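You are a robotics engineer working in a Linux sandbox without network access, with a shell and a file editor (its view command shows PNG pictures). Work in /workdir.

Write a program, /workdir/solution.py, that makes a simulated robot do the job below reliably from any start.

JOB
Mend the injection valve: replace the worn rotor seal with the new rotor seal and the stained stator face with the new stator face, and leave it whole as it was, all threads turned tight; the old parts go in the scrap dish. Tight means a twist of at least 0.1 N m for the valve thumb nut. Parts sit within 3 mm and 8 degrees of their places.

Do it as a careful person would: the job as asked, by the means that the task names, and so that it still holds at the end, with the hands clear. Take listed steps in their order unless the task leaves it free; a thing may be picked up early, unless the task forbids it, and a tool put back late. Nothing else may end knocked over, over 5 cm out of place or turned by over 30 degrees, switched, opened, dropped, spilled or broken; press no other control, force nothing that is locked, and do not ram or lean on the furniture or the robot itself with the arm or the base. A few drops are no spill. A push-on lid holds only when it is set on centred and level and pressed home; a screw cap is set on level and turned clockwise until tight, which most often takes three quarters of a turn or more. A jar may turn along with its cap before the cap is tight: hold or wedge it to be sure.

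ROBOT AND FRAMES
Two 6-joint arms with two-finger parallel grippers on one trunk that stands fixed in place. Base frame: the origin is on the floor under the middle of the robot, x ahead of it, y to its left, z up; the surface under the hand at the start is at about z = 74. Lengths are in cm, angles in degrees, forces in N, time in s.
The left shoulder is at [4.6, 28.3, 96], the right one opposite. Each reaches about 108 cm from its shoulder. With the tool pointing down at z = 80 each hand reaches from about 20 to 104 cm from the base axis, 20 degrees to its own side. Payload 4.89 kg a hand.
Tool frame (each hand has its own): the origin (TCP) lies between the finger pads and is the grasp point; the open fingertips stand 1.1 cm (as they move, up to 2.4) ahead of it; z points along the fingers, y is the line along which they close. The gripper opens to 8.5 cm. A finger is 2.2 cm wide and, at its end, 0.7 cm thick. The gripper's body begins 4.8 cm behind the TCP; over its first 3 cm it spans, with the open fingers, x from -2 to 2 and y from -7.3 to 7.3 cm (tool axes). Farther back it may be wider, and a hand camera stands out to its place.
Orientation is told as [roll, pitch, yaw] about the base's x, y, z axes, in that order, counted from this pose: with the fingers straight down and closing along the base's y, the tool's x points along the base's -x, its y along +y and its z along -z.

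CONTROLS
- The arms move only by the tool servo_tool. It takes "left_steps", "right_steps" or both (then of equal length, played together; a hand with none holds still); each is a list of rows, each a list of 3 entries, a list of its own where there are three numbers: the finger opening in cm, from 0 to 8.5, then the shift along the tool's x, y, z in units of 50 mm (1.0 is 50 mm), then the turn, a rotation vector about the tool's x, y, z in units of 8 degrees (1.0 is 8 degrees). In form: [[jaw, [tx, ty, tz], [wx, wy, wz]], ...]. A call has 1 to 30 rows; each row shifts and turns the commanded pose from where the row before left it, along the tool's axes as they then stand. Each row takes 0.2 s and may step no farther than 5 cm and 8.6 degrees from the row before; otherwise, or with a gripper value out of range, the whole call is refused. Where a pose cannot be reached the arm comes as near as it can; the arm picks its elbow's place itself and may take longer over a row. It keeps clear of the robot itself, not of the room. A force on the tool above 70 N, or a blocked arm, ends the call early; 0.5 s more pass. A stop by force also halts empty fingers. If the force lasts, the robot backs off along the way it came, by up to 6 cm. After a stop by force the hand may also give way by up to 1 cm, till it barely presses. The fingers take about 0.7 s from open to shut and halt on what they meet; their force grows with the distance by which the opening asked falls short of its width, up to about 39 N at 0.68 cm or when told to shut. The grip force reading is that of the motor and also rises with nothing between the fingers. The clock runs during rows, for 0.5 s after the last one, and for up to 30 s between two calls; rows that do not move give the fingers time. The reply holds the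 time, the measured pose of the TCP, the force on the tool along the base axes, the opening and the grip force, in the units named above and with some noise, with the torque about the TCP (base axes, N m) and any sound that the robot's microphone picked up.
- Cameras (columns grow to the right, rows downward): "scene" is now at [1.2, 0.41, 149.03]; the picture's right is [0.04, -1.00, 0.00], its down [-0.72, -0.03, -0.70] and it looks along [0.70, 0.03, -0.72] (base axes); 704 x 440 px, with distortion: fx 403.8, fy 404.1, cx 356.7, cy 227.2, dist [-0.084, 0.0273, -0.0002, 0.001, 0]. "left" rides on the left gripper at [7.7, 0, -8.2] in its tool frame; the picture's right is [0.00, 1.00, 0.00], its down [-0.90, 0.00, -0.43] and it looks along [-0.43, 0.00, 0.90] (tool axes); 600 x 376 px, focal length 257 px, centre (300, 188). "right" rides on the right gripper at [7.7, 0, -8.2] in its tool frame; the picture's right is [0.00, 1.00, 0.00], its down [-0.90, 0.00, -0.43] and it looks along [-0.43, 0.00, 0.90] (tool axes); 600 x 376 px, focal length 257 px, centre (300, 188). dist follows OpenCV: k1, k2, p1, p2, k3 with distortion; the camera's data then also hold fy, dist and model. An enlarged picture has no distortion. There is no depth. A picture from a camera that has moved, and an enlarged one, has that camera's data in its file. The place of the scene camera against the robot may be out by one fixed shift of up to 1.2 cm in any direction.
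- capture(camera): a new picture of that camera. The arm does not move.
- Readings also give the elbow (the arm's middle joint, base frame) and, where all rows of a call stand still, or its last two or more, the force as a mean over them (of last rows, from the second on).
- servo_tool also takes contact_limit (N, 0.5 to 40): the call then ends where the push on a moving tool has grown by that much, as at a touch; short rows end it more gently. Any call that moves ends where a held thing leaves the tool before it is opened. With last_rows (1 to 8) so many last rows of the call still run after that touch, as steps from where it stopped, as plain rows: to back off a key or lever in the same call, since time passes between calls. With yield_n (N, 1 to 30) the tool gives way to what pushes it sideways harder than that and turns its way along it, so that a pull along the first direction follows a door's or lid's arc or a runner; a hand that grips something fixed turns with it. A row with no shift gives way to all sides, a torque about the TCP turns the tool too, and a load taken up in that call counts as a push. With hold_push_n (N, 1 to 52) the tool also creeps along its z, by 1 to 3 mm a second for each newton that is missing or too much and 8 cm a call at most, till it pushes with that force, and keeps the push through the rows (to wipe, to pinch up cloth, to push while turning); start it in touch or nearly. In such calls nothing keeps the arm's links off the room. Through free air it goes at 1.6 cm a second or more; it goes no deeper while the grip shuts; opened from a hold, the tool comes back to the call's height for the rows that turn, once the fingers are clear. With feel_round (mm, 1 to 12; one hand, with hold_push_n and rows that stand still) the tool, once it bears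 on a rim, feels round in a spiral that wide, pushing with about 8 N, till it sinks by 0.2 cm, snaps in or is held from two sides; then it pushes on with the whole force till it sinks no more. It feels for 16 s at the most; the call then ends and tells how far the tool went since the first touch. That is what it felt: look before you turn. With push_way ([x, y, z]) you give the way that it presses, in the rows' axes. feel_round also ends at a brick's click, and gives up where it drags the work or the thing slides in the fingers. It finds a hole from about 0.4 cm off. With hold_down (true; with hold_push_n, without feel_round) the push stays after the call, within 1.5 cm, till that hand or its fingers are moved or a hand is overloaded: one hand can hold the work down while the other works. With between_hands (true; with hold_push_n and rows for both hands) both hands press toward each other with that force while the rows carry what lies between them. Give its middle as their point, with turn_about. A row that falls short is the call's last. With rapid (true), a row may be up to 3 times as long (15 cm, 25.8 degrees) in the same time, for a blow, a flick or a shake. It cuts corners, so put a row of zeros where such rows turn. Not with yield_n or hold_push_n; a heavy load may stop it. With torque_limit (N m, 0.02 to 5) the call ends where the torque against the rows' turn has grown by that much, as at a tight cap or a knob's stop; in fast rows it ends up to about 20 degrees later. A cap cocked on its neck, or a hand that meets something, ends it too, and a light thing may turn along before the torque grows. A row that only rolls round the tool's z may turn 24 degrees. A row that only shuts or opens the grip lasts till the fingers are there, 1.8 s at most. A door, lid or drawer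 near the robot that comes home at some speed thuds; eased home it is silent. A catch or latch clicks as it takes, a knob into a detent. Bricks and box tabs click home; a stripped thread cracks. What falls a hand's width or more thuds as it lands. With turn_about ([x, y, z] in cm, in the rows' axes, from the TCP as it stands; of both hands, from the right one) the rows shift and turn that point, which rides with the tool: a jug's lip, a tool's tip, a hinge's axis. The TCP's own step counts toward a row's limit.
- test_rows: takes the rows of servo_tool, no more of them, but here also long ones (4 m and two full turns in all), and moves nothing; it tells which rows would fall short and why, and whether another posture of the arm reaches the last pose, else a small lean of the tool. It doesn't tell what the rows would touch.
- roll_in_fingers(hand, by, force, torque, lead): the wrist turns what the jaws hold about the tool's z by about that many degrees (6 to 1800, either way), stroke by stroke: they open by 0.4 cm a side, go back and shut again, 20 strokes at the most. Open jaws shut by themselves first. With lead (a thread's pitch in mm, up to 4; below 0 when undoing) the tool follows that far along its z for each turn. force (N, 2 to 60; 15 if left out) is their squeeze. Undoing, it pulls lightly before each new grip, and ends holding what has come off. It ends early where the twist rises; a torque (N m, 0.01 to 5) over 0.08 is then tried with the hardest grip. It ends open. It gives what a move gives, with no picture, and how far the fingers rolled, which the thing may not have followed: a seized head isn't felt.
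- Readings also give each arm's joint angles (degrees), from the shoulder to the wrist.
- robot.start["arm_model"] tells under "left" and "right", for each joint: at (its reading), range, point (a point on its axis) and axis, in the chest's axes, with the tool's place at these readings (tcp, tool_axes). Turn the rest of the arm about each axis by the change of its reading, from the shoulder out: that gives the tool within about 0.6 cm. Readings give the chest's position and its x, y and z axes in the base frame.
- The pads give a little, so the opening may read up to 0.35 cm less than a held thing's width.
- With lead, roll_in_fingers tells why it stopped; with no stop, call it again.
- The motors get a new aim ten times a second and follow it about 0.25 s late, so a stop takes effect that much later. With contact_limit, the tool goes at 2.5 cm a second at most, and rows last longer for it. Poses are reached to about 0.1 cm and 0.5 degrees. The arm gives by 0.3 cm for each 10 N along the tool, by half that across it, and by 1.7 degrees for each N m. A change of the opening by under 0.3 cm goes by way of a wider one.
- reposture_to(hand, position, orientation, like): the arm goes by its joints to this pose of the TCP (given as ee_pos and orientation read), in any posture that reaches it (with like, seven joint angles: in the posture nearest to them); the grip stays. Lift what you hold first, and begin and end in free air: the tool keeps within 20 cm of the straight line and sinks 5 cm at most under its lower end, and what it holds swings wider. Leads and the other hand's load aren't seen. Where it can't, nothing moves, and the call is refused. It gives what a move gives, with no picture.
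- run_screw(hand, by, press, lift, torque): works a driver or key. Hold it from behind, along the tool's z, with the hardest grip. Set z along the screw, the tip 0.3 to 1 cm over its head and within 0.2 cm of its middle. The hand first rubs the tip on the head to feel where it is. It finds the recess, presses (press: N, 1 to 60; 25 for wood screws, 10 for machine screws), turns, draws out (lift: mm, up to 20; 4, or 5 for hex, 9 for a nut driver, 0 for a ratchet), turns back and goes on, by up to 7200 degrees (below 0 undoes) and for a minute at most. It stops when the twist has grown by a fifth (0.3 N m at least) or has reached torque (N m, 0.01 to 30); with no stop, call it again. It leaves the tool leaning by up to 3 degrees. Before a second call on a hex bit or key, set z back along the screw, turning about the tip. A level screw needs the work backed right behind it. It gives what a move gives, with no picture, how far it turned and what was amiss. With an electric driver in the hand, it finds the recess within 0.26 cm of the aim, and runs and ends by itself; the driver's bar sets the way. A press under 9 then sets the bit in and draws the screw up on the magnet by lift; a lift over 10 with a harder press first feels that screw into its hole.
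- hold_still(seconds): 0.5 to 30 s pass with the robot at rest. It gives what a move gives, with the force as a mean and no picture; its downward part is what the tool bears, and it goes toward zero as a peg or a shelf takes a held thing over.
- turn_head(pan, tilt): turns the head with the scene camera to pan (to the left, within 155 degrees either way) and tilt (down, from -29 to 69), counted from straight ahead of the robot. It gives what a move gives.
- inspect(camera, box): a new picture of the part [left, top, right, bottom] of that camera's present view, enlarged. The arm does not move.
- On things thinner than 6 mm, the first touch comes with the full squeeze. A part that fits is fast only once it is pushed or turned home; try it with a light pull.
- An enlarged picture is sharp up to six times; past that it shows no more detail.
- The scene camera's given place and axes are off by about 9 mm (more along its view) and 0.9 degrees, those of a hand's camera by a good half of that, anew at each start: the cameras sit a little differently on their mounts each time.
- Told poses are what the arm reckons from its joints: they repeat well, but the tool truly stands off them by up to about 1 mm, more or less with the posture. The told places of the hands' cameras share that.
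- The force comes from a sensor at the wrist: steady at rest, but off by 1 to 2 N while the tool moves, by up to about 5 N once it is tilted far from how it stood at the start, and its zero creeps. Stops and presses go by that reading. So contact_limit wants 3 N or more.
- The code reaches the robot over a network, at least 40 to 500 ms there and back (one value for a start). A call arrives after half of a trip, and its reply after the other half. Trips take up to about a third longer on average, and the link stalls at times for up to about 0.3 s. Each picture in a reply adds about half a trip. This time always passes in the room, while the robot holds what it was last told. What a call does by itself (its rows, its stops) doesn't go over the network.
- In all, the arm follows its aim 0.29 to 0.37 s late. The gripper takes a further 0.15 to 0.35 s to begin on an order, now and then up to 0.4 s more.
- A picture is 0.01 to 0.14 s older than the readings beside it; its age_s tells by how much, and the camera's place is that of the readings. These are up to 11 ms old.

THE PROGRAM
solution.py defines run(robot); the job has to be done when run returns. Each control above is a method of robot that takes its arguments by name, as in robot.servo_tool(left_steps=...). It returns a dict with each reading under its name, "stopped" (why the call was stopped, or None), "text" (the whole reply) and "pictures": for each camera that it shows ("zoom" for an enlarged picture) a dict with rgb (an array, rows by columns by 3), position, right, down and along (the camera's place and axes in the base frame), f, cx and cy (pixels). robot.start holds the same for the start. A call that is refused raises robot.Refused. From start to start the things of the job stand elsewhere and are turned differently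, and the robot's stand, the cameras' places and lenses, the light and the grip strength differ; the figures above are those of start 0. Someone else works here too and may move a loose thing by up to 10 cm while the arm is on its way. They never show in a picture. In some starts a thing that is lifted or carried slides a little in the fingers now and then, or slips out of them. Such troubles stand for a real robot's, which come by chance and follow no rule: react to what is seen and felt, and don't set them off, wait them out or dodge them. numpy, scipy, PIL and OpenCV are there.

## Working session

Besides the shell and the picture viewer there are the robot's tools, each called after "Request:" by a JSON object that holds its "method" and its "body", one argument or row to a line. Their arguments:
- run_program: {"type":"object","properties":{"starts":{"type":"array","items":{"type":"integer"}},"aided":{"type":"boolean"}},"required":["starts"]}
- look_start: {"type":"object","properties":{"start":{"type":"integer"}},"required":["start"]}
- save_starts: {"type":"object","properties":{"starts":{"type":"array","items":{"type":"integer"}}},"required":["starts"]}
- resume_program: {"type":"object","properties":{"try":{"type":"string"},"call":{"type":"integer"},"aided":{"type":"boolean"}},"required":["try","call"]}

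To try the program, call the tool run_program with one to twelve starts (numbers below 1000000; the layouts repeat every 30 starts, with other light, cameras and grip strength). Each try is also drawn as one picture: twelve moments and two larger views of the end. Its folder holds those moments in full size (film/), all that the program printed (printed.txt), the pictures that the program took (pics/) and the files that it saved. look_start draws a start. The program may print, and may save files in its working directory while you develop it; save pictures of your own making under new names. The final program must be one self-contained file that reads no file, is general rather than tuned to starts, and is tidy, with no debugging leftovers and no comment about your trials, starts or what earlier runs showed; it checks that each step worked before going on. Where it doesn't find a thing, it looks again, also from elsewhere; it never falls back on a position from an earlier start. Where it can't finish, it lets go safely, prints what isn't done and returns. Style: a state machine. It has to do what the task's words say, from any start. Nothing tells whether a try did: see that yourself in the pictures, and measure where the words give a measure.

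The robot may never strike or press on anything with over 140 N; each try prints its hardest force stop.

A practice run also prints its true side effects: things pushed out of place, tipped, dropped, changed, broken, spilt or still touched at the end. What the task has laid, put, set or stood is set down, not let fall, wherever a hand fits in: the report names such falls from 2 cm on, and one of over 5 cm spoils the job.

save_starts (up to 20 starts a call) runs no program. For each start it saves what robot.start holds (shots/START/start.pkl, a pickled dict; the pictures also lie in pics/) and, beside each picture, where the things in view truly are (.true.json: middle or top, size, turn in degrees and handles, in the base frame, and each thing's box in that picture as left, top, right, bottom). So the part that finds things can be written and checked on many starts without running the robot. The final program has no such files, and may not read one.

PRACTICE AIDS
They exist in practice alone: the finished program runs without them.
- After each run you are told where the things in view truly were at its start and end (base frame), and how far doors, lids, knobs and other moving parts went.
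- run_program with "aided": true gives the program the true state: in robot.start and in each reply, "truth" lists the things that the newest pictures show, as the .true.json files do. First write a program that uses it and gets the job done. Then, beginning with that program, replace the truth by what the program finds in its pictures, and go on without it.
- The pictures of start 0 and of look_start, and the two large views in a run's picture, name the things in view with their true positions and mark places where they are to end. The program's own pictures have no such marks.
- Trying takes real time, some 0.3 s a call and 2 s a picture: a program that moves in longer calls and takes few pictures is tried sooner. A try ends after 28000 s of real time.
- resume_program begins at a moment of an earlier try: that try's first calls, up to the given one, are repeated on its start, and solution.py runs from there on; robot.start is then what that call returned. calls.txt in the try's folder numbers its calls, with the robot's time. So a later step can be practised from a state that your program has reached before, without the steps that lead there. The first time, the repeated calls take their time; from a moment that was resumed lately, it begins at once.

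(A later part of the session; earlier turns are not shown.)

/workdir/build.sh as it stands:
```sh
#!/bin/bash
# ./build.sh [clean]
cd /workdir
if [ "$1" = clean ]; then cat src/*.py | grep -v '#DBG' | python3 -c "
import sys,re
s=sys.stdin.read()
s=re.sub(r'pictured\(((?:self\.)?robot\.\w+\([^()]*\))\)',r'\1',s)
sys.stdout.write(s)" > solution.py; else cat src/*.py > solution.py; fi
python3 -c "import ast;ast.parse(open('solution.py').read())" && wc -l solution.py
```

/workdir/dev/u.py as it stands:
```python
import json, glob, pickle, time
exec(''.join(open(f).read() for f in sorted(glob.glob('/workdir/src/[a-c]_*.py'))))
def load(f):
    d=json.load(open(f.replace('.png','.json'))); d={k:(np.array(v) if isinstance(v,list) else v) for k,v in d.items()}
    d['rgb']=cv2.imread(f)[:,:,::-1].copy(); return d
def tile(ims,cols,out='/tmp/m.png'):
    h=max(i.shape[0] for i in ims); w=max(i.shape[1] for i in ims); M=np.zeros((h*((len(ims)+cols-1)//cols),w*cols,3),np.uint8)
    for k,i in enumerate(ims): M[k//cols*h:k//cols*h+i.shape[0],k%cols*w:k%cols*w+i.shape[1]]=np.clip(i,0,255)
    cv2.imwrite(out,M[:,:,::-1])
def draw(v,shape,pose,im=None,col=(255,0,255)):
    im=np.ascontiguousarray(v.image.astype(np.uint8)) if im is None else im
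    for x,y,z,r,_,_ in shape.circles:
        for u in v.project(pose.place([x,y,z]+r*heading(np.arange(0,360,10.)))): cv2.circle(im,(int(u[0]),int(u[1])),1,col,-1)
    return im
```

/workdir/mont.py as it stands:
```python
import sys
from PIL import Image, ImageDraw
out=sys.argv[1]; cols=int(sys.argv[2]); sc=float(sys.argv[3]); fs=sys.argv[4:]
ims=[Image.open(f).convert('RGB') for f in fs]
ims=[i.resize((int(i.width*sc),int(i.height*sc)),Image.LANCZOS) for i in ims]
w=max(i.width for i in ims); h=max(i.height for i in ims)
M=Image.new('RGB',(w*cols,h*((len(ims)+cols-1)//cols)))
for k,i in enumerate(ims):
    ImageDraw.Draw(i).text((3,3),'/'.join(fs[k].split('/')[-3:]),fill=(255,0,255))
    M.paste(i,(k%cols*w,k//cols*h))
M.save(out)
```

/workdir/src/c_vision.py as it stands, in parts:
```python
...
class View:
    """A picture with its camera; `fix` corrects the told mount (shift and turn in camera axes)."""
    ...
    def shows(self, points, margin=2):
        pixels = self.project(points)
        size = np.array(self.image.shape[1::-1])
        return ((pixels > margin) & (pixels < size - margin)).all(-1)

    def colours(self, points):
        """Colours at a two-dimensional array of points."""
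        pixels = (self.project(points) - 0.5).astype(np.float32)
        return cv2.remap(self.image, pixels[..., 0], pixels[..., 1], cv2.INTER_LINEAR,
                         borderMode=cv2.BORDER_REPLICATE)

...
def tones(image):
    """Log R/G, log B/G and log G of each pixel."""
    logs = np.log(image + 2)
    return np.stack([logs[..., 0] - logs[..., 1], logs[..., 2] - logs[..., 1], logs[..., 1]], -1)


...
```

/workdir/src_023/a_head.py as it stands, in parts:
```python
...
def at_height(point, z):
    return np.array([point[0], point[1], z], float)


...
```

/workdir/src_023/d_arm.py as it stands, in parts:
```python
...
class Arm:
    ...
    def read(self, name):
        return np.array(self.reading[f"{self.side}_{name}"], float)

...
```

```bash
cd /workdir; ./build.sh; cat dev/p_inject.py >> solution.py; python3 -c "import solution"
```

```text
2019 solution.py
```

Request:
{"method": "run_program", "body": {
  "starts": [98,120,121,122,123,124,127,128,129,132,134],
  "aided": true
}}

```text
start 98: the program ran to its end; ended at 1147 s after 714 calls; force stops 0; side effects: none; picture: runs/026_start98/film.png
truly, at the start (base frame, cm): new rotor seal middle [75.8, -5.5, 75.2], turned 4.0 degrees; new stator face middle [57.9, 19.7, 75.6], turned 57.0 degrees; valve stator middle [66.5, -5.0, 84.5], turned -90.0 degrees; valve thumb nut middle [66.5, -2.9, 86.4], turned -90.0 degrees; valve thumb nut middle [66.5, -7.1, 86.4], turned -90.0 degrees; stained stator face middle [66.5, -5.0, 82.6], turned -90.0 degrees; scrap dish top [71.0, -24.5, 75.0], turned -90.0 degrees; valve body middle [66.5, -5.0, 80.7], turned -90.0 degrees; valve kit tray middle [63.5, -5.0, 74.5], turned -90.0 degrees; scrap dish middle [71.0, -24.5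, 75.8], turned -90.0 degrees; injection valve leaflet middle [91.6, -4.3, 87.3], turned -91.0 degrees
truly, at the end (base frame, cm): new rotor seal middle [66.5, -5.0, 82.2], turned -88.0 degrees; new stator face middle [66.5, -5.0, 82.6], turned 91.0 degrees; valve stator middle [66.5, -5.1, 84.5], turned -89.0 degrees; valve thumb nut middle [66.5, -2.9, 86.4], turned 105.0 degrees; valve thumb nut middle [66.5, -7.1, 86.4], turned 119.0 degrees; worn rotor seal middle [71.6, -20.7, 75.6], turned -13.0 degrees; stained stator face middle [71.1, -26.0, 76.0], turned -52.0 degrees; scrap dish top [71.0, -24.5, 75.0], turned -90.0 degrees
Setback: the worn rotor seal was dropped on purpose
Setback: the new rotor seal was dropped on purpose
Setback: the stator was dropped on purpose
Setback: the first thumb nut was dropped on purpose
The valve is mended.

start 120: the program ran to its end; ended at 1286 s after 841 calls; force stops 0; side effects: none; picture: runs/026_start120/film.png
truly, at the start (base frame, cm): new rotor seal middle [70.3, 14.9, 75.2], turned -44.0 degrees; new stator face middle [61.9, 6.8, 75.6], turned 148.0 degrees; valve stator middle [76.5, 0.0, 84.5], turned -90.0 degrees; valve thumb nut middle [76.5, 2.1, 86.4], turned -90.0 degrees; valve thumb nut middle [76.5, -2.1, 86.4], turned -90.0 degrees; stained stator face middle [76.5, 0.0, 82.6], turned -90.0 degrees; scrap dish top [81.0, -19.5, 75.0], turned -90.0 degrees; scrap dish middle [81.0, -19.5, 75.8], turned -90.0 degrees
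truly, at the end (base frame, cm): new rotor seal middle [76.5, -0.1, 82.2], turned 147.0 degrees; new stator face middle [76.5, 0.0, 82.6], turned 90.0 degrees; valve stator middle [76.5, 0.0, 84.5], turned -90.0 degrees; valve thumb nut middle [76.5, 2.1, 86.4], turned 117.0 degrees; valve thumb nut middle [65.1, 9.2, 75.5], turned -37.0 degrees; worn rotor seal middle [81.1, -15.5, 75.6], turned -102.0 degrees; stained stator face middle [81.0, -21.0, 76.0], turned -53.0 degrees; scrap dish top [81.0, -19.5, 75.0], turned -90.0 degrees
Setback: the first thumb nut was dropped on purpose
Setback: the first thumb nut slipped out
Setback: the stained stator face was dropped on purpose
Setback: the worn rotor seal was dropped on purpose
Setback: the stator was dropped on purpose
Setback: the second thumb nut slipped out
Setback: the second thumb nut was dropped on purpose
Setback: the second thumb nut slipped out
Setback: the second thumb nut slipped out
Setback: the second thumb nut did not come to rest
Setback: the second thumb nut did not come to rest
Setback: the second thumb nut did not come to rest
Setback: the second thumb nut did not come to rest
Setback: the second thumb nut did not come to rest
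Stopping: the second thumb nut did not come to rest
Not done: the second thumb nut is not fitted.

start 121: the program ran to its end; ended at 2607 s after 1813 calls; force stops 0; side effects: none; picture: runs/026_start121/film.png
truly, at the start (base frame, cm): new rotor seal middle [73.0, 19.1, 75.2], turned -35.0 degrees; new stator face middle [64.0, 28.5, 75.6], turned -43.0 degrees; valve stator middle [71.5, 5.0, 84.5], turned -90.0 degrees; valve thumb nut middle [71.5, 7.1, 86.4], turned -90.0 degrees; valve thumb nut middle [71.5, 2.9, 86.4], turned -90.0 degrees; stained stator face middle [71.5, 5.0, 82.6], turned -90.0 degrees; scrap dish top [76.0, -14.5, 75.0], turned -90.0 degrees; scrap dish middle [76.0, -14.5, 75.8], turned -90.0 degrees; valve body middle [71.5, 5.0, 80.7], turned -90.0 degrees; valve kit tray middle [68.5, 5.0, 74.5], turned -90.0 degrees
truly, at the end (base frame, cm): new stator face middle [71.5, 5.0, 82.6], turned 90.0 degrees; valve stator middle [70.8, 23.0, 77.5], turned 177.0 degrees; valve thumb nut middle [61.9, 4.7, 75.5], turned 153.0 degrees; valve thumb nut middle [61.9, 10.3, 75.5], turned 56.0 degrees; worn rotor seal middle [76.1, -10.5, 75.6], turned -90.0 degrees; stained stator face middle [76.0, -15.9, 76.0], turned -127.0 degrees; scrap dish top [76.0, -14.5, 75.0], turned -90.0 degrees
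Setback: the second thumb nut was dropped on purpose
Setback: the new rotor seal was dropped on purpose
Setback: the new stator face was dropped on purpose
Setback: the stator is not where it was
Setback: the stator was dropped on purpose
Setback: the fingers shut to 5.3 cm on the stator
Setback: the stator is not seen anywhere
Setback: the stator is not seen anywhere
Setback: the stator is not seen anywhere
Setback: the stator is not seen anywhere
Stopping: practice time cap
Not done: the stator is not fitted.
Not done: the first thumb nut is not fitted.
Not done: the second thumb nut is not fitted.

start 122: the program ran to its end; ended at 17 s after 17 calls; force stops 0; side effects: none; picture: runs/026_start122/film.png
truly, at the start (base frame, cm): new rotor seal middle [52.3, 28.0, 75.2], turned -103.0 degrees; new stator face middle [63.1, 17.9, 75.6], turned -102.0 degrees; valve stator middle [66.5, 5.0, 84.5], turned -90.0 degrees; valve thumb nut middle [66.5, 7.1, 86.4], turned -90.0 degrees; valve thumb nut middle [66.5, 2.9, 86.4], turned -90.0 degrees; stained stator face middle [66.5, 5.0, 82.6], turned -90.0 degrees; scrap dish top [71.0, -14.5, 75.0], turned -90.0 degrees; scrap dish middle [71.0, -14.5, 75.8], turned -90.0 degrees; valve body middle [66.5, 5.0, 80.7], turned -90.0 degrees; valve kit tray middle [63.5, 5.0, 74.5], turned -90.0 degrees
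truly, at the end (base frame, cm): new rotor seal middle [52.3, 28.0, 75.2], turned -103.0 degrees; new stator face middle [63.1, 17.9, 75.6], turned -102.0 degrees; valve stator middle [66.5, 5.0, 84.5], turned -90.0 degrees; valve thumb nut middle [66.5, 7.1, 86.4], turned -90.0 degrees; valve thumb nut middle [66.5, 2.9, 86.4], turned -90.0 degrees; stained stator face middle [66.5, 5.0, 82.6], turned -90.0 degrees; scrap dish top [71.0, -14.5, 75.0], turned -90.0 degrees
Stopping: the valve, its tray and the scrap dish were not all found
Not done: the first thumb nut is not taken off.
Not done: the second thumb nut is not taken off.
Not done: the stator is not taken off.
Not done: the stained stator face is not put in the scrap dish.
Not done: the worn rotor seal is not put in the scrap dish.
Not done: the new rotor seal is not fitted.
Not done: the new stator face is not fitted.
Not done: the stator is not fitted.
Not done: the first thumb nut is not fitted.
Not done: the second thumb nut is not fitted.

start 123: the program ran to its end; ended at 1239 s after 682 calls; force stops 0; side effects: iv seal old was dropped, not set down; iv face old was dropped, not set down; picture: runs/026_start123/film.png
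truly, at the start (base frame, cm): new rotor seal middle [50.2, -2.3, 75.2], turned -66.0 degrees; new stator face middle [59.9, 15.5, 75.6], turned 151.0 degrees; valve stator middle [66.5, -10.0, 84.5], turned -90.0 degrees; valve thumb nut middle [66.5, -7.9, 86.4], turned -90.0 degrees; valve thumb nut middle [66.5, -12.1, 86.4], turned -90.0 degrees; stained stator face middle [66.5, -10.0, 82.6], turned -90.0 degrees; scrap dish top [71.0, -29.5, 75.0], turned -90.0 degrees; scrap dish middle [71.0, -29.5, 75.8], turned -90.0 degrees; valve body middle [66.5, -10.0, 80.7], turned -90.0 degrees; valve kit tray middle [63.5, -10.0, 74.5], turned -90.0 degrees; injection valve leaflet middle [91.1, -9.6, 87.3], turned -89.0 degrees
truly, at the end (base frame, cm): new rotor seal middle [66.5, -10.0, 82.2], turned -90.0 degrees; new stator face middle [66.5, -10.0, 82.6], turned 89.0 degrees; valve stator middle [66.5, -9.9, 84.5], turned -91.0 degrees; valve thumb nut middle [66.5, -7.9, 86.4], turned 124.0 degrees; valve thumb nut middle [66.5, -12.1, 86.4], turned 86.0 degrees; worn rotor seal middle [73.6, -25.3, 75.6], turned -104.0 degrees; stained stator face middle [70.9, -31.1, 76.0], turned -52.0 degrees; scrap dish top [71.0, -29.5, 75.0], turned -90.0 degrees; scrap dish middle [71.0, -29.5, 75.8], turned -90.0 degrees
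Setback: the stator was dropped on purpose
Setback: the stained stator face was dropped on purpose
Setback: the worn rotor seal was dropped on purpose
Setback: the new rotor seal was dropped on purpose
Setback: the new stator face was dropped on purpose
Setback: the second thumb nut was dropped on purpose
The valve is mended.

start 124: the program ran to its end; ended at 1237 s after 677 calls; force stops 0; side effects: iv seal old was dropped, not set down; picture: runs/026_start124/film.png
truly, at the start (base frame, cm): new rotor seal middle [73.4, 26.9, 75.2], turned 45.0 degrees; new stator face middle [72.1, 34.3, 75.6], turned -163.0 degrees; valve stator middle [81.5, 5.0, 84.5], turned -90.0 degrees; valve thumb nut middle [81.5, 7.1, 86.4], turned -90.0 degrees; valve thumb nut middle [81.5, 2.9, 86.4], turned -90.0 degrees; stained stator face middle [81.5, 5.0, 82.6], turned -90.0 degrees; scrap dish top [86.0, -14.5, 75.0], turned -90.0 degrees; valve kit tray middle [78.5, 5.0, 74.5], turned -90.0 degrees; valve body middle [81.5, 5.0, 80.7], turned -90.0 degrees; scrap dish middle [86.0, -14.5, 75.8], turned -90.0 degrees
truly, at the end (base frame, cm): new rotor seal middle [81.5, 4.9, 82.2], turned 30.0 degrees; new stator face middle [81.6, 4.9, 82.6], turned 90.0 degrees; valve stator middle [81.6, 5.0, 84.5], turned -90.0 degrees; valve thumb nut middle [81.5, 7.1, 86.4], turned 109.0 degrees; valve thumb nut middle [81.5, 2.9, 86.4], turned 55.0 degrees; worn rotor seal middle [85.6, -10.6, 75.6], turned -154.0 degrees; stained stator face middle [85.9, -15.9, 76.0], turned -128.0 degrees; scrap dish top [86.0, -14.5, 75.0], turned -90.0 degrees
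Setback: the worn rotor seal was dropped on purpose
Setback: the new rotor seal was dropped on purpose
Setback: the new stator face was dropped on purpose
Setback: the second thumb nut was dropped on purpose
The valve is mended.

start 127: the program ran to its end; ended at 1084 s after 607 calls; force stops 0; side effects: none; picture: runs/026_start127/film.png
truly, at the start (base frame, cm): new rotor seal middle [61.2, -10.9, 75.2], turned -173.0 degrees; new stator face middle [72.0, 5.4, 75.6], turned -12.0 degrees; valve stator middle [71.5, -10.0, 84.5], turned -90.0 degrees; valve thumb nut middle [71.5, -7.9, 86.4], turned -90.0 degrees; valve thumb nut middle [71.5, -12.1, 86.4], turned -90.0 degrees; stained stator face middle [71.5, -10.0, 82.6], turned -90.0 degrees; scrap dish top [76.0, -29.5, 75.0], turned -90.0 degrees; valve body middle [71.5, -10.0, 80.7], turned -90.0 degrees; valve kit tray middle [68.5, -10.0, 74.5], turned -90.0 degrees
truly, at the end (base frame, cm): new rotor seal middle [71.5, -10.0, 82.2], turned 31.0 degrees; new stator face middle [71.5, -10.0, 82.6], turned -90.0 degrees; valve stator middle [71.5, -10.0, 84.5], turned -90.0 degrees; valve thumb nut middle [71.5, -7.9, 86.4], turned 148.0 degrees; valve thumb nut middle [71.5, -12.1, 86.4], turned 104.0 degrees; worn rotor seal middle [76.2, -25.5, 75.6], turned -97.0 degrees; stained stator face middle [76.0, -30.9, 76.0], turned -52.0 degrees; scrap dish top [76.0, -29.5, 75.0], turned -90.0 degrees
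Setback: the second thumb nut was dropped on purpose
Setback: the worn rotor seal was dropped on purpose
Setback: the new stator face was dropped on purpose
The valve is mended.

start 128: the program ran to its end; ended at 1711 s after 875 calls; force stops 0; side effects: none; picture: runs/026_start128/film.png
truly, at the start (base frame, cm): new rotor seal middle [75.8, -5.5, 75.2], turned 4.0 degrees; new stator face middle [57.9, 19.7, 75.6], turned 57.0 degrees; valve stator middle [66.5, -5.0, 84.5], turned -90.0 degrees; valve thumb nut middle [66.5, -2.9, 86.4], turned -90.0 degrees; valve thumb nut middle [66.5, -7.1, 86.4], turned -90.0 degrees; stained stator face middle [66.5, -5.0, 82.6], turned -90.0 degrees; scrap dish top [71.0, -24.5, 75.0], turned -90.0 degrees; scrap dish middle [71.0, -24.5, 75.8], turned -90.0 degrees; valve body middle [66.5, -5.0, 80.7], turned -90.0 degrees; valve kit tray middle [63.5, -5.0, 74.5], turned -90.0 degrees; injection valve leaflet middle [91.6, -4.3, 87.3], turned -91.0 degrees
truly, at the end (base frame, cm): new rotor seal middle [66.5, -5.0, 82.2], turned -90.0 degrees; new stator face middle [66.5, -5.0, 82.6], turned 90.0 degrees; valve stator middle [66.5, -5.0, 84.5], turned 89.0 degrees; valve thumb nut middle [66.5, -2.9, 86.4], turned -123.0 degrees; valve thumb nut middle [66.5, -7.1, 86.4], turned 116.0 degrees; worn rotor seal middle [71.1, -20.7, 75.6], turned -174.0 degrees; stained stator face middle [71.1, -26.0, 76.0], turned -123.0 degrees; scrap dish top [71.0, -24.5, 75.0], turned -90.0 degrees
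Setback: the stator was dropped on purpose
Setback: the worn rotor seal was dropped on purpose
Setback: the stator was dropped on purpose
Setback: the stator slipped out
Setback: the first thumb nut is not where it was
Setback: the first thumb nut was dropped on purpose
The valve is mended.

start 129: the program ran to its end; ended at 1328 s after 725 calls; force stops 0; side effects: iv seal old was dropped, not set down; picture: runs/026_start129/film.png
truly, at the start (base frame, cm): new rotor seal middle [51.1, 16.1, 75.2], turned -152.0 degrees; new stator face middle [61.1, 12.0, 75.6], turned 66.0 degrees; valve stator middle [66.5, -10.0, 84.5], turned -90.0 degrees; valve thumb nut middle [66.5, -7.9, 86.4], turned -90.0 degrees; valve thumb nut middle [66.5, -12.1, 86.4], turned -90.0 degrees; stained stator face middle [66.5, -10.0, 82.6], turned -90.0 degrees; scrap dish top [71.0, -29.5, 75.0], turned -90.0 degrees; scrap dish middle [71.0, -29.5, 75.8], turned -90.0 degrees; valve body middle [66.5, -10.0, 80.7], turned -90.0 degrees; valve kit tray middle [63.5, -10.0, 74.5], turned -90.0 degrees
truly, at the end (base frame, cm): new rotor seal middle [66.6, -10.0, 82.2], turned 30.0 degrees; new stator face middle [66.5, -10.0, 82.6], turned 90.0 degrees; valve stator middle [66.5, -10.0, 84.5], turned -91.0 degrees; valve thumb nut middle [66.5, -7.9, 86.4], turned 114.0 degrees; valve thumb nut middle [66.5, -12.1, 86.4], turned 130.0 degrees; worn rotor seal middle [70.5, -26.7, 75.6], turned -165.0 degrees; stained stator face middle [71.0, -31.0, 76.0], turned -53.0 degrees; scrap dish top [71.0, -29.5, 75.0], turned -90.0 degrees; scrap dish middle [71.0, -29.5, 75.8], turned -90.0 degrees
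Setback: the worn rotor seal was dropped on purpose
Setback: the new rotor seal was dropped on purpose
Setback: the new rotor seal is not seen in its place
Setback: the stator was dropped on purpose
Setback: the second thumb nut was dropped on purpose
The valve is mended.

start 132: the program ran to its end; ended at 1182 s after 756 calls; force stops 0; side effects: none; picture: runs/026_start132/film.png
truly, at the start (base frame, cm): new rotor seal middle [75.3, -2.2, 75.2], turned -115.0 degrees; new stator face middle [53.2, 2.4, 75.6], turned -104.0 degrees; valve stator middle [66.5, -5.0, 84.5], turned -90.0 degrees; valve thumb nut middle [66.5, -2.9, 86.4], turned -90.0 degrees; valve thumb nut middle [66.5, -7.1, 86.4], turned -90.0 degrees; stained stator face middle [66.5, -5.0, 82.6], turned -90.0 degrees; scrap dish top [71.0, -24.5, 75.0], turned -90.0 degrees; scrap dish middle [71.0, -24.5, 75.8], turned -90.0 degrees; valve body middle [66.5, -5.0, 80.7], turned -90.0 degrees; valve kit tray middle [63.5, -5.0, 74.5], turned -90.0 degrees; injection valve leaflet middle [91.0, -5.0, 87.3], turned -90.0 degrees
truly, at the end (base frame, cm): new rotor seal middle [66.5, -4.9, 82.2], turned 151.0 degrees; new stator face middle [66.5, -4.9, 82.6], turned -91.0 degrees; valve stator middle [66.5, -4.9, 84.5], turned -90.0 degrees; valve thumb nut middle [66.5, -2.8, 86.4], turned 113.0 degrees; valve thumb nut middle [66.5, -7.0, 86.4], turned 119.0 degrees; worn rotor seal middle [71.0, -20.5, 75.6], turned -97.0 degrees; stained stator face middle [70.9, -25.8, 76.0], turned -129.0 degrees; scrap dish top [71.0, -24.4, 75.0], turned -90.0 degrees
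Setback: the first thumb nut was dropped on purpose
Setback: the second thumb nut was dropped on purpose
Setback: the stator was dropped on purpose
Setback: the stator was dropped on purpose
Setback: the first thumb nut was dropped on purpose
The valve is mended.

start 134: the program ran to its end; ended at 1155 s after 708 calls; force stops 0; side effects: none; picture: runs/026_start134/film.png
truly, at the start (base frame, cm): new rotor seal middle [75.2, 13.5, 75.2], turned 123.0 degrees; new stator face middle [64.5, 15.1, 75.6], turned 62.0 degrees; valve stator middle [76.5, -10.0, 84.5], turned -90.0 degrees; valve thumb nut middle [76.5, -7.9, 86.4], turned -90.0 degrees; valve thumb nut middle [76.5, -12.1, 86.4], turned -90.0 degrees; stained stator face middle [76.5, -10.0, 82.6], turned -90.0 degrees; scrap dish top [81.0, -29.5, 75.0], turned -90.0 degrees; scrap dish middle [81.0, -29.5, 75.8], turned -90.0 degrees; valve body middle [76.5, -10.0, 80.7], turned -90.0 degrees; valve kit tray middle [73.5, -10.0, 74.5], turned -90.0 degrees
truly, at the end (base frame, cm): new rotor seal middle [76.5, -9.9, 82.2], turned 28.0 degrees; new stator face middle [76.5, -9.9, 82.6], turned 90.0 degrees; valve stator middle [76.5, -10.0, 84.5], turned -90.0 degrees; valve thumb nut middle [76.5, -7.9, 86.4], turned 125.0 degrees; valve thumb nut middle [76.5, -12.1, 86.4], turned 94.0 degrees; worn rotor seal middle [81.1, -25.5, 75.6], turned -98.0 degrees; stained stator face middle [81.1, -30.9, 76.0], turned -128.0 degrees; scrap dish top [81.0, -29.5, 75.0], turned -90.0 degrees
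Setback: the second thumb nut was dropped on purpose
Setback: the new rotor seal was dropped on purpose
Setback: the new stator face was dropped on purpose
Setback: the stator was dropped on purpose
The valve is mended.
```

```bash
cd /workdir; grep -v "^    \." runs/026_start122/log.txt | cut -c1-200; ls runs/026_start122/pics | head -40; python3 mont.py /tmp/m.png 2 1 $(ls runs/026_start122/pics/*.png | head -4)
```

```text
STATE survey None None
      TRUE new rotor seal [52.3, 28.0, 75.2] -103.0 0
      TRUE new stator face [63.1, 17.9, 75.6] -102.0 0
      TRUE valve stator [66.5, 5.0, 84.5] -90.0 0
      TRUE valve thumb nut [66.5, 7.1, 86.4] -90.0 0
      TRUE valve thumb nut [66.5, 2.9, 86.4] -90.0 0
      TRUE stained stator face [66.5, 5.0, 82.6] -90.0 0
  bench [ 118.41677856 -135.12948608   74.6       ] 135.9347686767578 None []
  bench [ 118.98232269 -126.24970245   74.6       ] 138.25542068481445 None []
GIVE UP the valve, its tray and the scrap dish were not all found
000_left.json
000_left.png
000_right.json
000_right.png
000_scene.json
000_scene.png
004_scene.json
004_scene.png
006_scene.json
006_scene.png
008_scene.json
008_scene.png
009_zoom.json
009_zoom.png
011_scene.json
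011_scene.png
013_scene.json
013_scene.png
015_scene.json
015_scene.png
017_scene.json
017_scene.png
018_zoom.json
018_zoom.png
```

View /tmp/m.png

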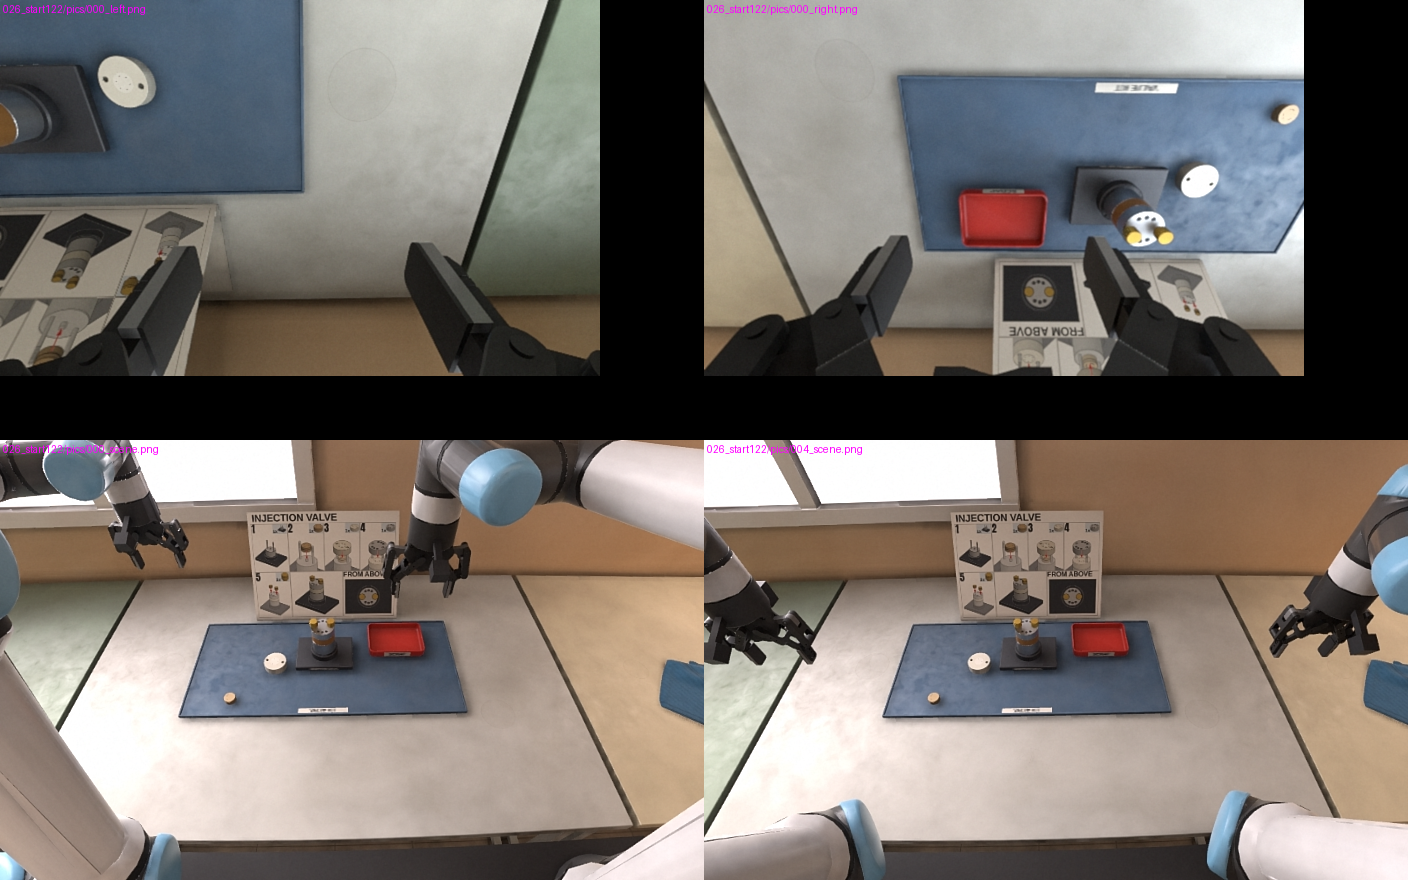

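```bash
cd /workdir; ls shots | tr '\n' ' '; ls shots/$(ls shots | head -1) shots/$(ls shots | head -1)/pics; cat > /tmp/t.py <<'EOF'
exec(open('/workdir/dev/u.py').read())
for r in sorted(glob.glob('/workdir/runs/02[3-6]_*')):
    out=[]
    for cam in ('scene','left','right'):
        im=load(r+'/pics/000_%s.png'%cam)['rgb'].astype(np.float32); t=tones(im)
        m=(t[...,1]-t[...,0]>0.15)&(im[...,2]>25)
        if cam=='scene': m[:150]=0; m[330:]=0; m[:,:130]=0; m[:,580:]=0
        out.append(np.round(np.median(t[m],0),2) if m.sum()>2000 else None)
    print(r[-12:],*out)
EOF
python3 /tmp/t.py
```

```text
0 1 10 11 12 13 14 2 3 4 5 6 7 8 9 shots/0:
pics
start.pkl

shots/0/pics:
000_left.json
000_left.png
000_left.true.json
000_right.json
000_right.png
000_right.true.json
000_scene.json
000_scene.png
000_scene.true.json
/023_start60 [-0.21  0.2   4.28] [-0.23  0.19  4.6 ] [-0.21  0.22  4.58]
/023_start61 [-0.19  0.18  4.42] [-0.23  0.2   4.32] [-0.17  0.18  4.47]
/023_start62 [-0.22  0.2   4.25] [-0.26  0.22  4.2 ] [-0.22  0.19  4.47]
/023_start63 [-0.22  0.23  4.3 ] [-0.25  0.26  4.38] [-0.24  0.24  4.26]
/023_start64 [-0.19  0.15  4.38] [-0.23  0.18  4.57] [-0.14  0.11  4.56]
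/023_start65 [-0.23  0.2   4.55] [-0.25  0.21  4.49] [-0.21  0.17  4.64]
/023_start66 [-0.18  0.19  4.34] [-0.2   0.22  4.55] [-0.17  0.18  4.42]
/023_start67 [-0.23  0.21  4.49] [-0.26  0.24  4.47] [-0.24  0.19  4.49]
/023_start68 [-0.25  0.2   4.55] [-0.19  0.17  4.58] [-0.2   0.16  4.38]
/023_start69 [-0.19  0.19  4.37] [-0.27  0.23  4.48] [-0.24  0.2   4.51]
/024_start70 [-0.21  0.23  4.26] [-0.24  0.19  4.64] [-0.16  0.16  4.49]
/024_start71 [-0.23  0.21  4.53] [-0.22  0.21  4.54] [-0.17  0.19  4.56]
/024_start72 [-0.19  0.18  4.34] [-0.24  0.21  4.48] [-0.19  0.17  4.53]
/024_start73 [-0.21  0.23  4.43] [-0.22  0.19  4.42] [-0.17  0.19  4.6 ]
/024_start74 [-0.24  0.2   4.11] [-0.25  0.21  4.38] [-0.2   0.16  4.51]
/024_start90 [-0.13  0.16  4.36] [-0.23  0.22  4.49] [-0.18  0.18  4.85]
/024_start91 [-0.23  0.22  4.3 ] [-0.24  0.22  4.58] [-0.23  0.2   4.55]
/024_start92 [-0.25  0.22  4.33] [-0.24  0.22  4.29] [-0.21  0.21  4.5 ]
/024_start93 [-0.23  0.24  4.32] [-0.26  0.26  4.28] [-0.19  0.18  4.57]
/024_start94 [-0.2   0.18  4.32] [-0.19  0.18  4.63] [-0.21  0.18  4.62]
025_start100 [-0.22  0.19  4.45] [-0.19  0.2   4.42] [-0.19  0.2   4.62]
025_start101 [-0.21  0.2   4.47] [-0.27  0.23  4.61] [-0.23  0.2   4.58]
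025_start102 [-0.23  0.23  4.22] [-0.22  0.24  4.36] [-0.21  0.22  4.45]
025_start103 [-0.21  0.18  4.39] [-0.22  0.18  4.48] [-0.22  0.16  4.42]
025_start104 [-0.25  0.23  4.34] [-0.26  0.22  4.52] [-0.18  0.18  4.49]
/025_start71 [-0.23  0.21  4.53] [-0.22  0.21  4.54] [-0.17  0.19  4.56]
/025_start95 [-0.24  0.24  4.29] [-0.25  0.21  4.42] [-0.2   0.17  4.56]
/025_start96 [-0.19  0.19  4.14] [-0.21  0.23  4.22] [-0.2   0.19  4.52]
/025_start97 [-0.22  0.2   4.47] [-0.18  0.05  5.02] [-0.22  0.22  4.54]
/025_start98 [-0.17  0.21  4.49] [-0.19  0.2   4.44] [-0.2   0.17  4.62]
/025_start99 [-0.22  0.23  4.72] [-0.25  0.23  4.6 ] [-0.21  0.21  4.6 ]
026_start120 [-0.19  0.13  4.61] [-0.24  0.24  4.62] [-0.21  0.2   4.82]
026_start121 [-0.21  0.24  4.3 ] [-0.27  0.27  4.53] [-0.24  0.24  4.6 ]
026_start122 [-0.1   0.15  4.62] [-0.21  0.18  4.51] [-0.19  0.19  4.77]
026_start123 [-0.2   0.17  4.7 ] [-0.26  0.21  4.48] [-0.2   0.19  4.55]
026_start124 [-0.23  0.24  4.25] [-0.23  0.23  4.37] [-0.16  0.17  4.47]
026_start127 [-0.27  0.26  4.5 ] [-0.23  0.23  4.54] [-0.18  0.2   4.32]
026_start128 [-0.26  0.23  4.44] [-0.27  0.25  4.38] [-0.24  0.24  4.55]
026_start129 [-0.17  0.17  4.51] [-0.23  0.18  4.45] [-0.21  0.19  4.58]
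026_start132 [-0.22  0.2   4.45] [-0.2   0.19  4.47] [-0.25  0.21  4.47]
026_start134 [-0.17  0.16  4.38] [-0.18  0.24  4.32] [-0.17  0.17  4.48]
/026_start98 [-0.17  0.21  4.49] [-0.19  0.2   4.44] [-0.2   0.17  4.62]
```

Request:
{"method": "save_starts", "body": {
  "starts": [150,151,152,153,154,155,156,157,158,159,160,161,162,163,164,180,181,182,183,184]
}}

```text
shots/150: start.pkl, pics/000_scene.true.json, pics/000_right.true.json, pics/000_left.true.json
shots/151: start.pkl, pics/000_scene.true.json, pics/000_right.true.json, pics/000_left.true.json
shots/152: start.pkl, pics/000_scene.true.json, pics/000_right.true.json, pics/000_left.true.json
shots/153: start.pkl, pics/000_scene.true.json, pics/000_right.true.json, pics/000_left.true.json
shots/154: start.pkl, pics/000_scene.true.json, pics/000_right.true.json, pics/000_left.true.json
shots/155: start.pkl, pics/000_scene.true.json, pics/000_right.true.json, pics/000_left.true.json
shots/156: start.pkl, pics/000_scene.true.json, pics/000_right.true.json, pics/000_left.true.json
shots/157: start.pkl, pics/000_scene.true.json, pics/000_right.true.json, pics/000_left.true.json
shots/158: start.pkl, pics/000_scene.true.json, pics/000_right.true.json, pics/000_left.true.json
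shots/159: start.pkl, pics/000_scene.true.json, pics/000_right.true.json, pics/000_left.true.json
shots/160: start.pkl, pics/000_scene.true.json, pics/000_right.true.json, pics/000_left.true.json
shots/161: start.pkl, pics/000_scene.true.json, pics/000_right.true.json, pics/000_left.true.json
shots/162: start.pkl, pics/000_scene.true.json, pics/000_right.true.json, pics/000_left.true.json
shots/163: start.pkl, pics/000_scene.true.json, pics/000_right.true.json, pics/000_left.true.json
shots/164: start.pkl, pics/000_scene.true.json, pics/000_right.true.json, pics/000_left.true.json
shots/180: start.pkl, pics/000_scene.true.json, pics/000_right.true.json, pics/000_left.true.json
shots/181: start.pkl, pics/000_scene.true.json, pics/000_right.true.json, pics/000_left.true.json
shots/182: start.pkl, pics/000_scene.true.json, pics/000_right.true.json, pics/000_left.true.json
shots/183: start.pkl, pics/000_scene.true.json, pics/000_right.true.json, pics/000_left.true.json
shots/184: start.pkl, pics/000_scene.true.json, pics/000_right.true.json, pics/000_left.true.json
```

Request:
{"method": "save_starts", "body": {
  "starts": [185,186,187,188,189,190,191,192,193,194,210,211,212,213,214,215,216,217,218,219]
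}}

```text
shots/185: start.pkl, pics/000_scene.true.json, pics/000_right.true.json, pics/000_left.true.json
shots/186: start.pkl, pics/000_scene.true.json, pics/000_right.true.json, pics/000_left.true.json
shots/187: start.pkl, pics/000_scene.true.json, pics/000_right.true.json, pics/000_left.true.json
shots/188: start.pkl, pics/000_scene.true.json, pics/000_right.true.json, pics/000_left.true.json
shots/189: start.pkl, pics/000_scene.true.json, pics/000_right.true.json, pics/000_left.true.json
shots/190: start.pkl, pics/000_scene.true.json, pics/000_right.true.json, pics/000_left.true.json
shots/191: start.pkl, pics/000_scene.true.json, pics/000_right.true.json, pics/000_left.true.json
shots/192: start.pkl, pics/000_scene.true.json, pics/000_right.true.json, pics/000_left.true.json
shots/193: start.pkl, pics/000_scene.true.json, pics/000_right.true.json, pics/000_left.true.json
shots/194: start.pkl, pics/000_scene.true.json, pics/000_right.true.json, pics/000_left.true.json
shots/210: start.pkl, pics/000_scene.true.json, pics/000_right.true.json, pics/000_left.true.json
shots/211: start.pkl, pics/000_scene.true.json, pics/000_right.true.json, pics/000_left.true.json
shots/212: start.pkl, pics/000_scene.true.json, pics/000_right.true.json, pics/000_left.true.json
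shots/213: start.pkl, pics/000_scene.true.json, pics/000_right.true.json, pics/000_left.true.json
shots/214: start.pkl, pics/000_scene.true.json, pics/000_right.true.json, pics/000_left.true.json
shots/215: start.pkl, pics/000_scene.true.json, pics/000_right.true.json, pics/000_left.true.json
shots/216: start.pkl, pics/000_scene.true.json, pics/000_right.true.json, pics/000_left.true.json
shots/217: start.pkl, pics/000_scene.true.json, pics/000_right.true.json, pics/000_left.true.json
shots/218: start.pkl, pics/000_scene.true.json, pics/000_right.true.json, pics/000_left.true.json
shots/219: start.pkl, pics/000_scene.true.json, pics/000_right.true.json, pics/000_left.true.json
```

Request:
{"method": "save_starts", "body": {
  "starts": [220,221,222,223,224,240,241,242,243,244,245,246,247,248,249,250,251,252,253,254]
}}

```text
shots/220: start.pkl, pics/000_scene.true.json, pics/000_right.true.json, pics/000_left.true.json
shots/221: start.pkl, pics/000_scene.true.json, pics/000_right.true.json, pics/000_left.true.json
shots/222: start.pkl, pics/000_scene.true.json, pics/000_right.true.json, pics/000_left.true.json
shots/223: start.pkl, pics/000_scene.true.json, pics/000_right.true.json, pics/000_left.true.json
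shots/224: start.pkl, pics/000_scene.true.json, pics/000_right.true.json, pics/000_left.true.json
shots/240: start.pkl, pics/000_scene.true.json, pics/000_right.true.json, pics/000_left.true.json
shots/241: start.pkl, pics/000_scene.true.json, pics/000_right.true.json, pics/000_left.true.json
shots/242: start.pkl, pics/000_scene.true.json, pics/000_right.true.json, pics/000_left.true.json
shots/243: start.pkl, pics/000_scene.true.json, pics/000_right.true.json, pics/000_left.true.json
shots/244: start.pkl, pics/000_scene.true.json, pics/000_right.true.json, pics/000_left.true.json
shots/245: start.pkl, pics/000_scene.true.json, pics/000_right.true.json, pics/000_left.true.json
shots/246: start.pkl, pics/000_scene.true.json, pics/000_right.true.json, pics/000_left.true.json
shots/247: start.pkl, pics/000_scene.true.json, pics/000_right.true.json, pics/000_left.true.json
shots/248: start.pkl, pics/000_scene.true.json, pics/000_right.true.json, pics/000_left.true.json
shots/249: start.pkl, pics/000_scene.true.json, pics/000_right.true.json, pics/000_left.true.json
shots/250: start.pkl, pics/000_scene.true.json, pics/000_right.true.json, pics/000_left.true.json
shots/251: start.pkl, pics/000_scene.true.json, pics/000_right.true.json, pics/000_left.true.json
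shots/252: start.pkl, pics/000_scene.true.json, pics/000_right.true.json, pics/000_left.true.json
shots/253: start.pkl, pics/000_scene.true.json, pics/000_right.true.json, pics/000_left.true.json
shots/254: start.pkl, pics/000_scene.true.json, pics/000_right.true.json, pics/000_left.true.json
```

Request:
{"method": "save_starts", "body": {
  "starts": [270,271,272,273,274,275,276,277,278,279,280,281,282,283,284,122,64,90,120,134]
}}

```text
shots/270: start.pkl, pics/000_scene.true.json, pics/000_right.true.json, pics/000_left.true.json
shots/271: start.pkl, pics/000_scene.true.json, pics/000_right.true.json, pics/000_left.true.json
shots/272: start.pkl, pics/000_scene.true.json, pics/000_right.true.json, pics/000_left.true.json
shots/273: start.pkl, pics/000_scene.true.json, pics/000_right.true.json, pics/000_left.true.json
shots/274: start.pkl, pics/000_scene.true.json, pics/000_right.true.json, pics/000_left.true.json
shots/275: start.pkl, pics/000_scene.true.json, pics/000_right.true.json, pics/000_left.true.json
shots/276: start.pkl, pics/000_scene.true.json, pics/000_right.true.json, pics/000_left.true.json
shots/277: start.pkl, pics/000_scene.true.json, pics/000_right.true.json, pics/000_left.true.json
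shots/278: start.pkl, pics/000_scene.true.json, pics/000_right.true.json, pics/000_left.true.json
shots/279: start.pkl, pics/000_scene.true.json, pics/000_right.true.json, pics/000_left.true.json
shots/280: start.pkl, pics/000_scene.true.json, pics/000_right.true.json, pics/000_left.true.json
shots/281: start.pkl, pics/000_scene.true.json, pics/000_right.true.json, pics/000_left.true.json
shots/282: start.pkl, pics/000_scene.true.json, pics/000_right.true.json, pics/000_left.true.json
shots/283: start.pkl, pics/000_scene.true.json, pics/000_right.true.json, pics/000_left.true.json
shots/284: start.pkl, pics/000_scene.true.json, pics/000_right.true.json, pics/000_left.true.json
shots/122: start.pkl, pics/000_scene.true.json, pics/000_right.true.json, pics/000_left.true.json
shots/64: start.pkl, pics/000_scene.true.json, pics/000_right.true.json, pics/000_left.true.json
shots/90: start.pkl, pics/000_scene.true.json, pics/000_right.true.json, pics/000_left.true.json
shots/120: start.pkl, pics/000_scene.true.json, pics/000_right.true.json, pics/000_left.true.json
shots/134: start.pkl, pics/000_scene.true.json, pics/000_right.true.json, pics/000_left.true.json
```

```bash
cd /workdir; python3 -c "
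import json
for t in json.load(open('shots/150/pics/000_scene.true.json'))[:3] if isinstance(json.load(open('shots/150/pics/000_scene.true.json')),list) else [json.load(open('shots/150/pics/000_scene.true.json'))]: print(str(t)[:700])"; cat shots/150/pics/000_left.json | tr -d ' \n' | cut -c1-500
```

```text
{'time_s': 0.0, 'things': [{'name': 'new rotor seal', 'centre': [70.3, 14.9, 75.2], 'size': [2.8, 2.8, 1.3], 'yaw': -44.0, 'tilt': 0, 'foot_top_z': [74.6, 75.9], 'box': [315, 225, 324, 234]}, {'name': 'new stator face', 'centre': [61.9, 6.8, 75.6], 'size': [5.8, 5.8, 2.0], 'yaw': 148.0, 'tilt': 0, 'foot_top_z': [74.6, 76.6], 'box': [333, 240, 351, 259]}, {'name': 'valve stator', 'centre': [76.5, 0.0, 84.5], 'size': [5.8, 5.8, 1.9], 'yaw': -90.0, 'tilt': 0, 'foot_top_z': [83.6, 85.5], 'box': [358, 189, 375, 205]}, {'name': 'valve thumb nut', 'centre': [76.5, 2.1, 86.4], 'size': [2.0, 2.0, 1.9], 'yaw': -90.0, 'tilt': 0, 'foot_top_z': [85.5, 87.4], 'box': [357, 188, 363, 196]}, {'name': 'valve 
{"position":[49.12,22.32,111.08],"right":[-0.0008,1.0,-0.0012],"down":[0.9031,0.0013,0.4294],"along":[0.4294,-0.0008,-0.9031],"f":257.1,"cx":300.0,"cy":188.0,"age_s":0.105}
```

```bash
cd /workdir; cat > dev/cast.py <<'EOF'
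exec(open('/workdir/dev/u.py').read())
np.set_printoptions(precision=2,suppress=True,linewidth=200)
rows={c:[] for c in ('scene','left','right')}
for d in sorted(glob.glob('/workdir/shots/*')):
    things={}
    for cam in rows:
        for t in json.load(open(d+'/pics/000_%s.true.json'%cam))['things']: things.setdefault(t['name'],t)
    V=np.array(things['valve stator']['centre']); T=at_height(V+[-3,0,0],74.6)
    for cam in rows:
        v=View(load(d+'/pics/000_%s.png'%cam))
        def med(points):
            ok=v.shows(points)
            if ok.sum()<60: return np.full(3,np.nan)
            return np.median(tones(v.colours(points))[ok],0)
        x,y=np.meshgrid(np.arange(-14,14.),np.arange(-33,33.)); tray=med(T+np.dstack([x,y,0*x]))
        x,y=np.meshgrid(np.arange(-28,-19.),np.arange(-30,30.)); table=med(T+np.dstack([x,y,0*x-0.6]))
        x,y=np.meshgrid(np.arange(-1,1,.1),np.arange(-1,1,.1)); 
        face=med(np.array(things['new stator face']['centre'])+np.dstack([x,y,0*x+1.0])) if 'new stator face' in things else np.full(3,np.nan)
        rows[cam].append([int(d.split('/')[-1]),*tray,*table,*face])
for cam,r in rows.items():
    r=np.array(r); print(cam,len(r))
    print(np.nanpercentile(r[:,1:],[0,2,10,50,90,98,100],axis=0))
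    ok=~np.isnan(r[:,4]+r[:,1]); 
    if ok.sum()>5: print(' tray-table',np.nanpercentile(r[ok,1:4]-r[ok,4:7],[0,10,50,90,100],axis=0).T)
    print(r[np.argsort(-np.nan_to_num(r[:,1],nan=-9))[:4]])
EOF
python3 dev/cast.py
```

```text
scene 95
[[-0.29  0.14  4.03 -0.1  -0.07  4.77 -0.22 -0.08  4.18]
 [-0.26  0.14  4.15 -0.07 -0.06  4.89 -0.16 -0.07  4.32]
 [-0.24  0.15  4.21 -0.06 -0.05  4.96 -0.05 -0.06  4.78]
 [-0.21  0.2   4.33 -0.02 -0.01  5.07 -0.02 -0.02  5.26]
 [-0.16  0.23  4.51  0.02  0.02  5.23  0.03  0.02  5.43]
 [-0.12  0.25  4.59  0.06  0.03  5.32  0.06  0.14  5.51]
 [-0.09  0.26  4.63  0.08  0.04  5.35  0.07  0.2   5.55]]
 tray-table [[-0.2  -0.19 -0.19 -0.18 -0.17]
 [ 0.2   0.2   0.21  0.21  0.22]
 [-0.79 -0.77 -0.74 -0.71 -0.69]]
[[122.    -0.09   0.15   4.52   0.08  -0.05   5.23  -0.08   0.14   4.44]
 [ 90.    -0.12   0.15   4.27   0.06  -0.05   5.06   0.06  -0.06   5.21]
 [252.    -0.12   0.15   4.45   0.06  -0.05   5.2    0.07  -0.07   5.39]
 [183.    -0.12   0.14   4.53   0.06  -0.06   5.24   0.05  -0.07   5.44]]
left 95
[[-0.35  0.11  4.08 -0.14 -0.1   4.86 -0.12 -0.11  5.06]
 [-0.3   0.14  4.19 -0.1  -0.07  4.95 -0.08 -0.08  5.1 ]
 [-0.26  0.17  4.29 -0.06 -0.04  5.05 -0.04 -0.05  5.23]
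 [-0.22  0.21  4.43 -0.02 -0.01  5.16 -0.01 -0.02  5.35]
 [-0.17  0.24  4.56  0.02  0.03  5.29  0.03  0.01  5.49]
 [-0.15  0.26  4.67  0.04  0.04  5.41  0.06  0.03  5.55]
 [-0.13  0.27  4.72  0.07  0.05  5.45  0.08  0.03  5.55]]
 tray-table [[-0.22 -0.21 -0.2  -0.19 -0.18]
 [ 0.21  0.21  0.21  0.22  0.23]
 [-0.8  -0.77 -0.74 -0.72 -0.67]]
[[218.    -0.13   0.11   4.34   0.07  -0.1    5.09   0.08  -0.11   5.26]
 [244.    -0.13   0.18   4.43   0.05  -0.04   5.15   0.06  -0.05   5.35]
 [213.    -0.15   0.19   4.49   0.04  -0.03   5.22   0.05  -0.03   5.44]
 [275.    -0.16   0.2    4.31   0.04  -0.02   5.03   0.05  -0.03   5.18]]
right 95
[[-0.24  0.1   4.16 -0.07 -0.08  4.92 -0.06 -0.07  5.26]
 [-0.23  0.11  4.3  -0.06 -0.07  5.   -0.05 -0.06  5.27]
 [-0.22  0.14  4.34 -0.05 -0.04  5.04 -0.04 -0.03  5.32]
 [-0.18  0.18  4.52 -0.02 -0.01  5.18 -0.01 -0.    5.47]
 [-0.14  0.21  4.65  0.02  0.02  5.31  0.02  0.01  5.55]
 [-0.09  0.23  4.76  0.05  0.03  5.44  0.04  0.02  5.55]
 [-0.07  0.23  4.81  0.08  0.03  5.45  0.08  0.03  5.55]]
 tray-table [[-0.18 -0.18 -0.17 -0.15 -0.14]
 [ 0.16  0.18  0.19  0.2   0.21]
 [-0.79 -0.74 -0.68 -0.63 -0.57]]
[[150.    -0.07   0.11   4.34   0.08  -0.08   5.01   0.08  -0.07   5.32]
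 [224.    -0.08   0.13   4.54    nan    nan    nan    nan    nan    nan]
 [  4.    -0.09   0.15   4.61   0.06  -0.04   5.31   0.    -0.     5.55]
 [ 64.    -0.12   0.1    4.41   0.03  -0.08   5.18   0.03  -0.04   5.51]]
```

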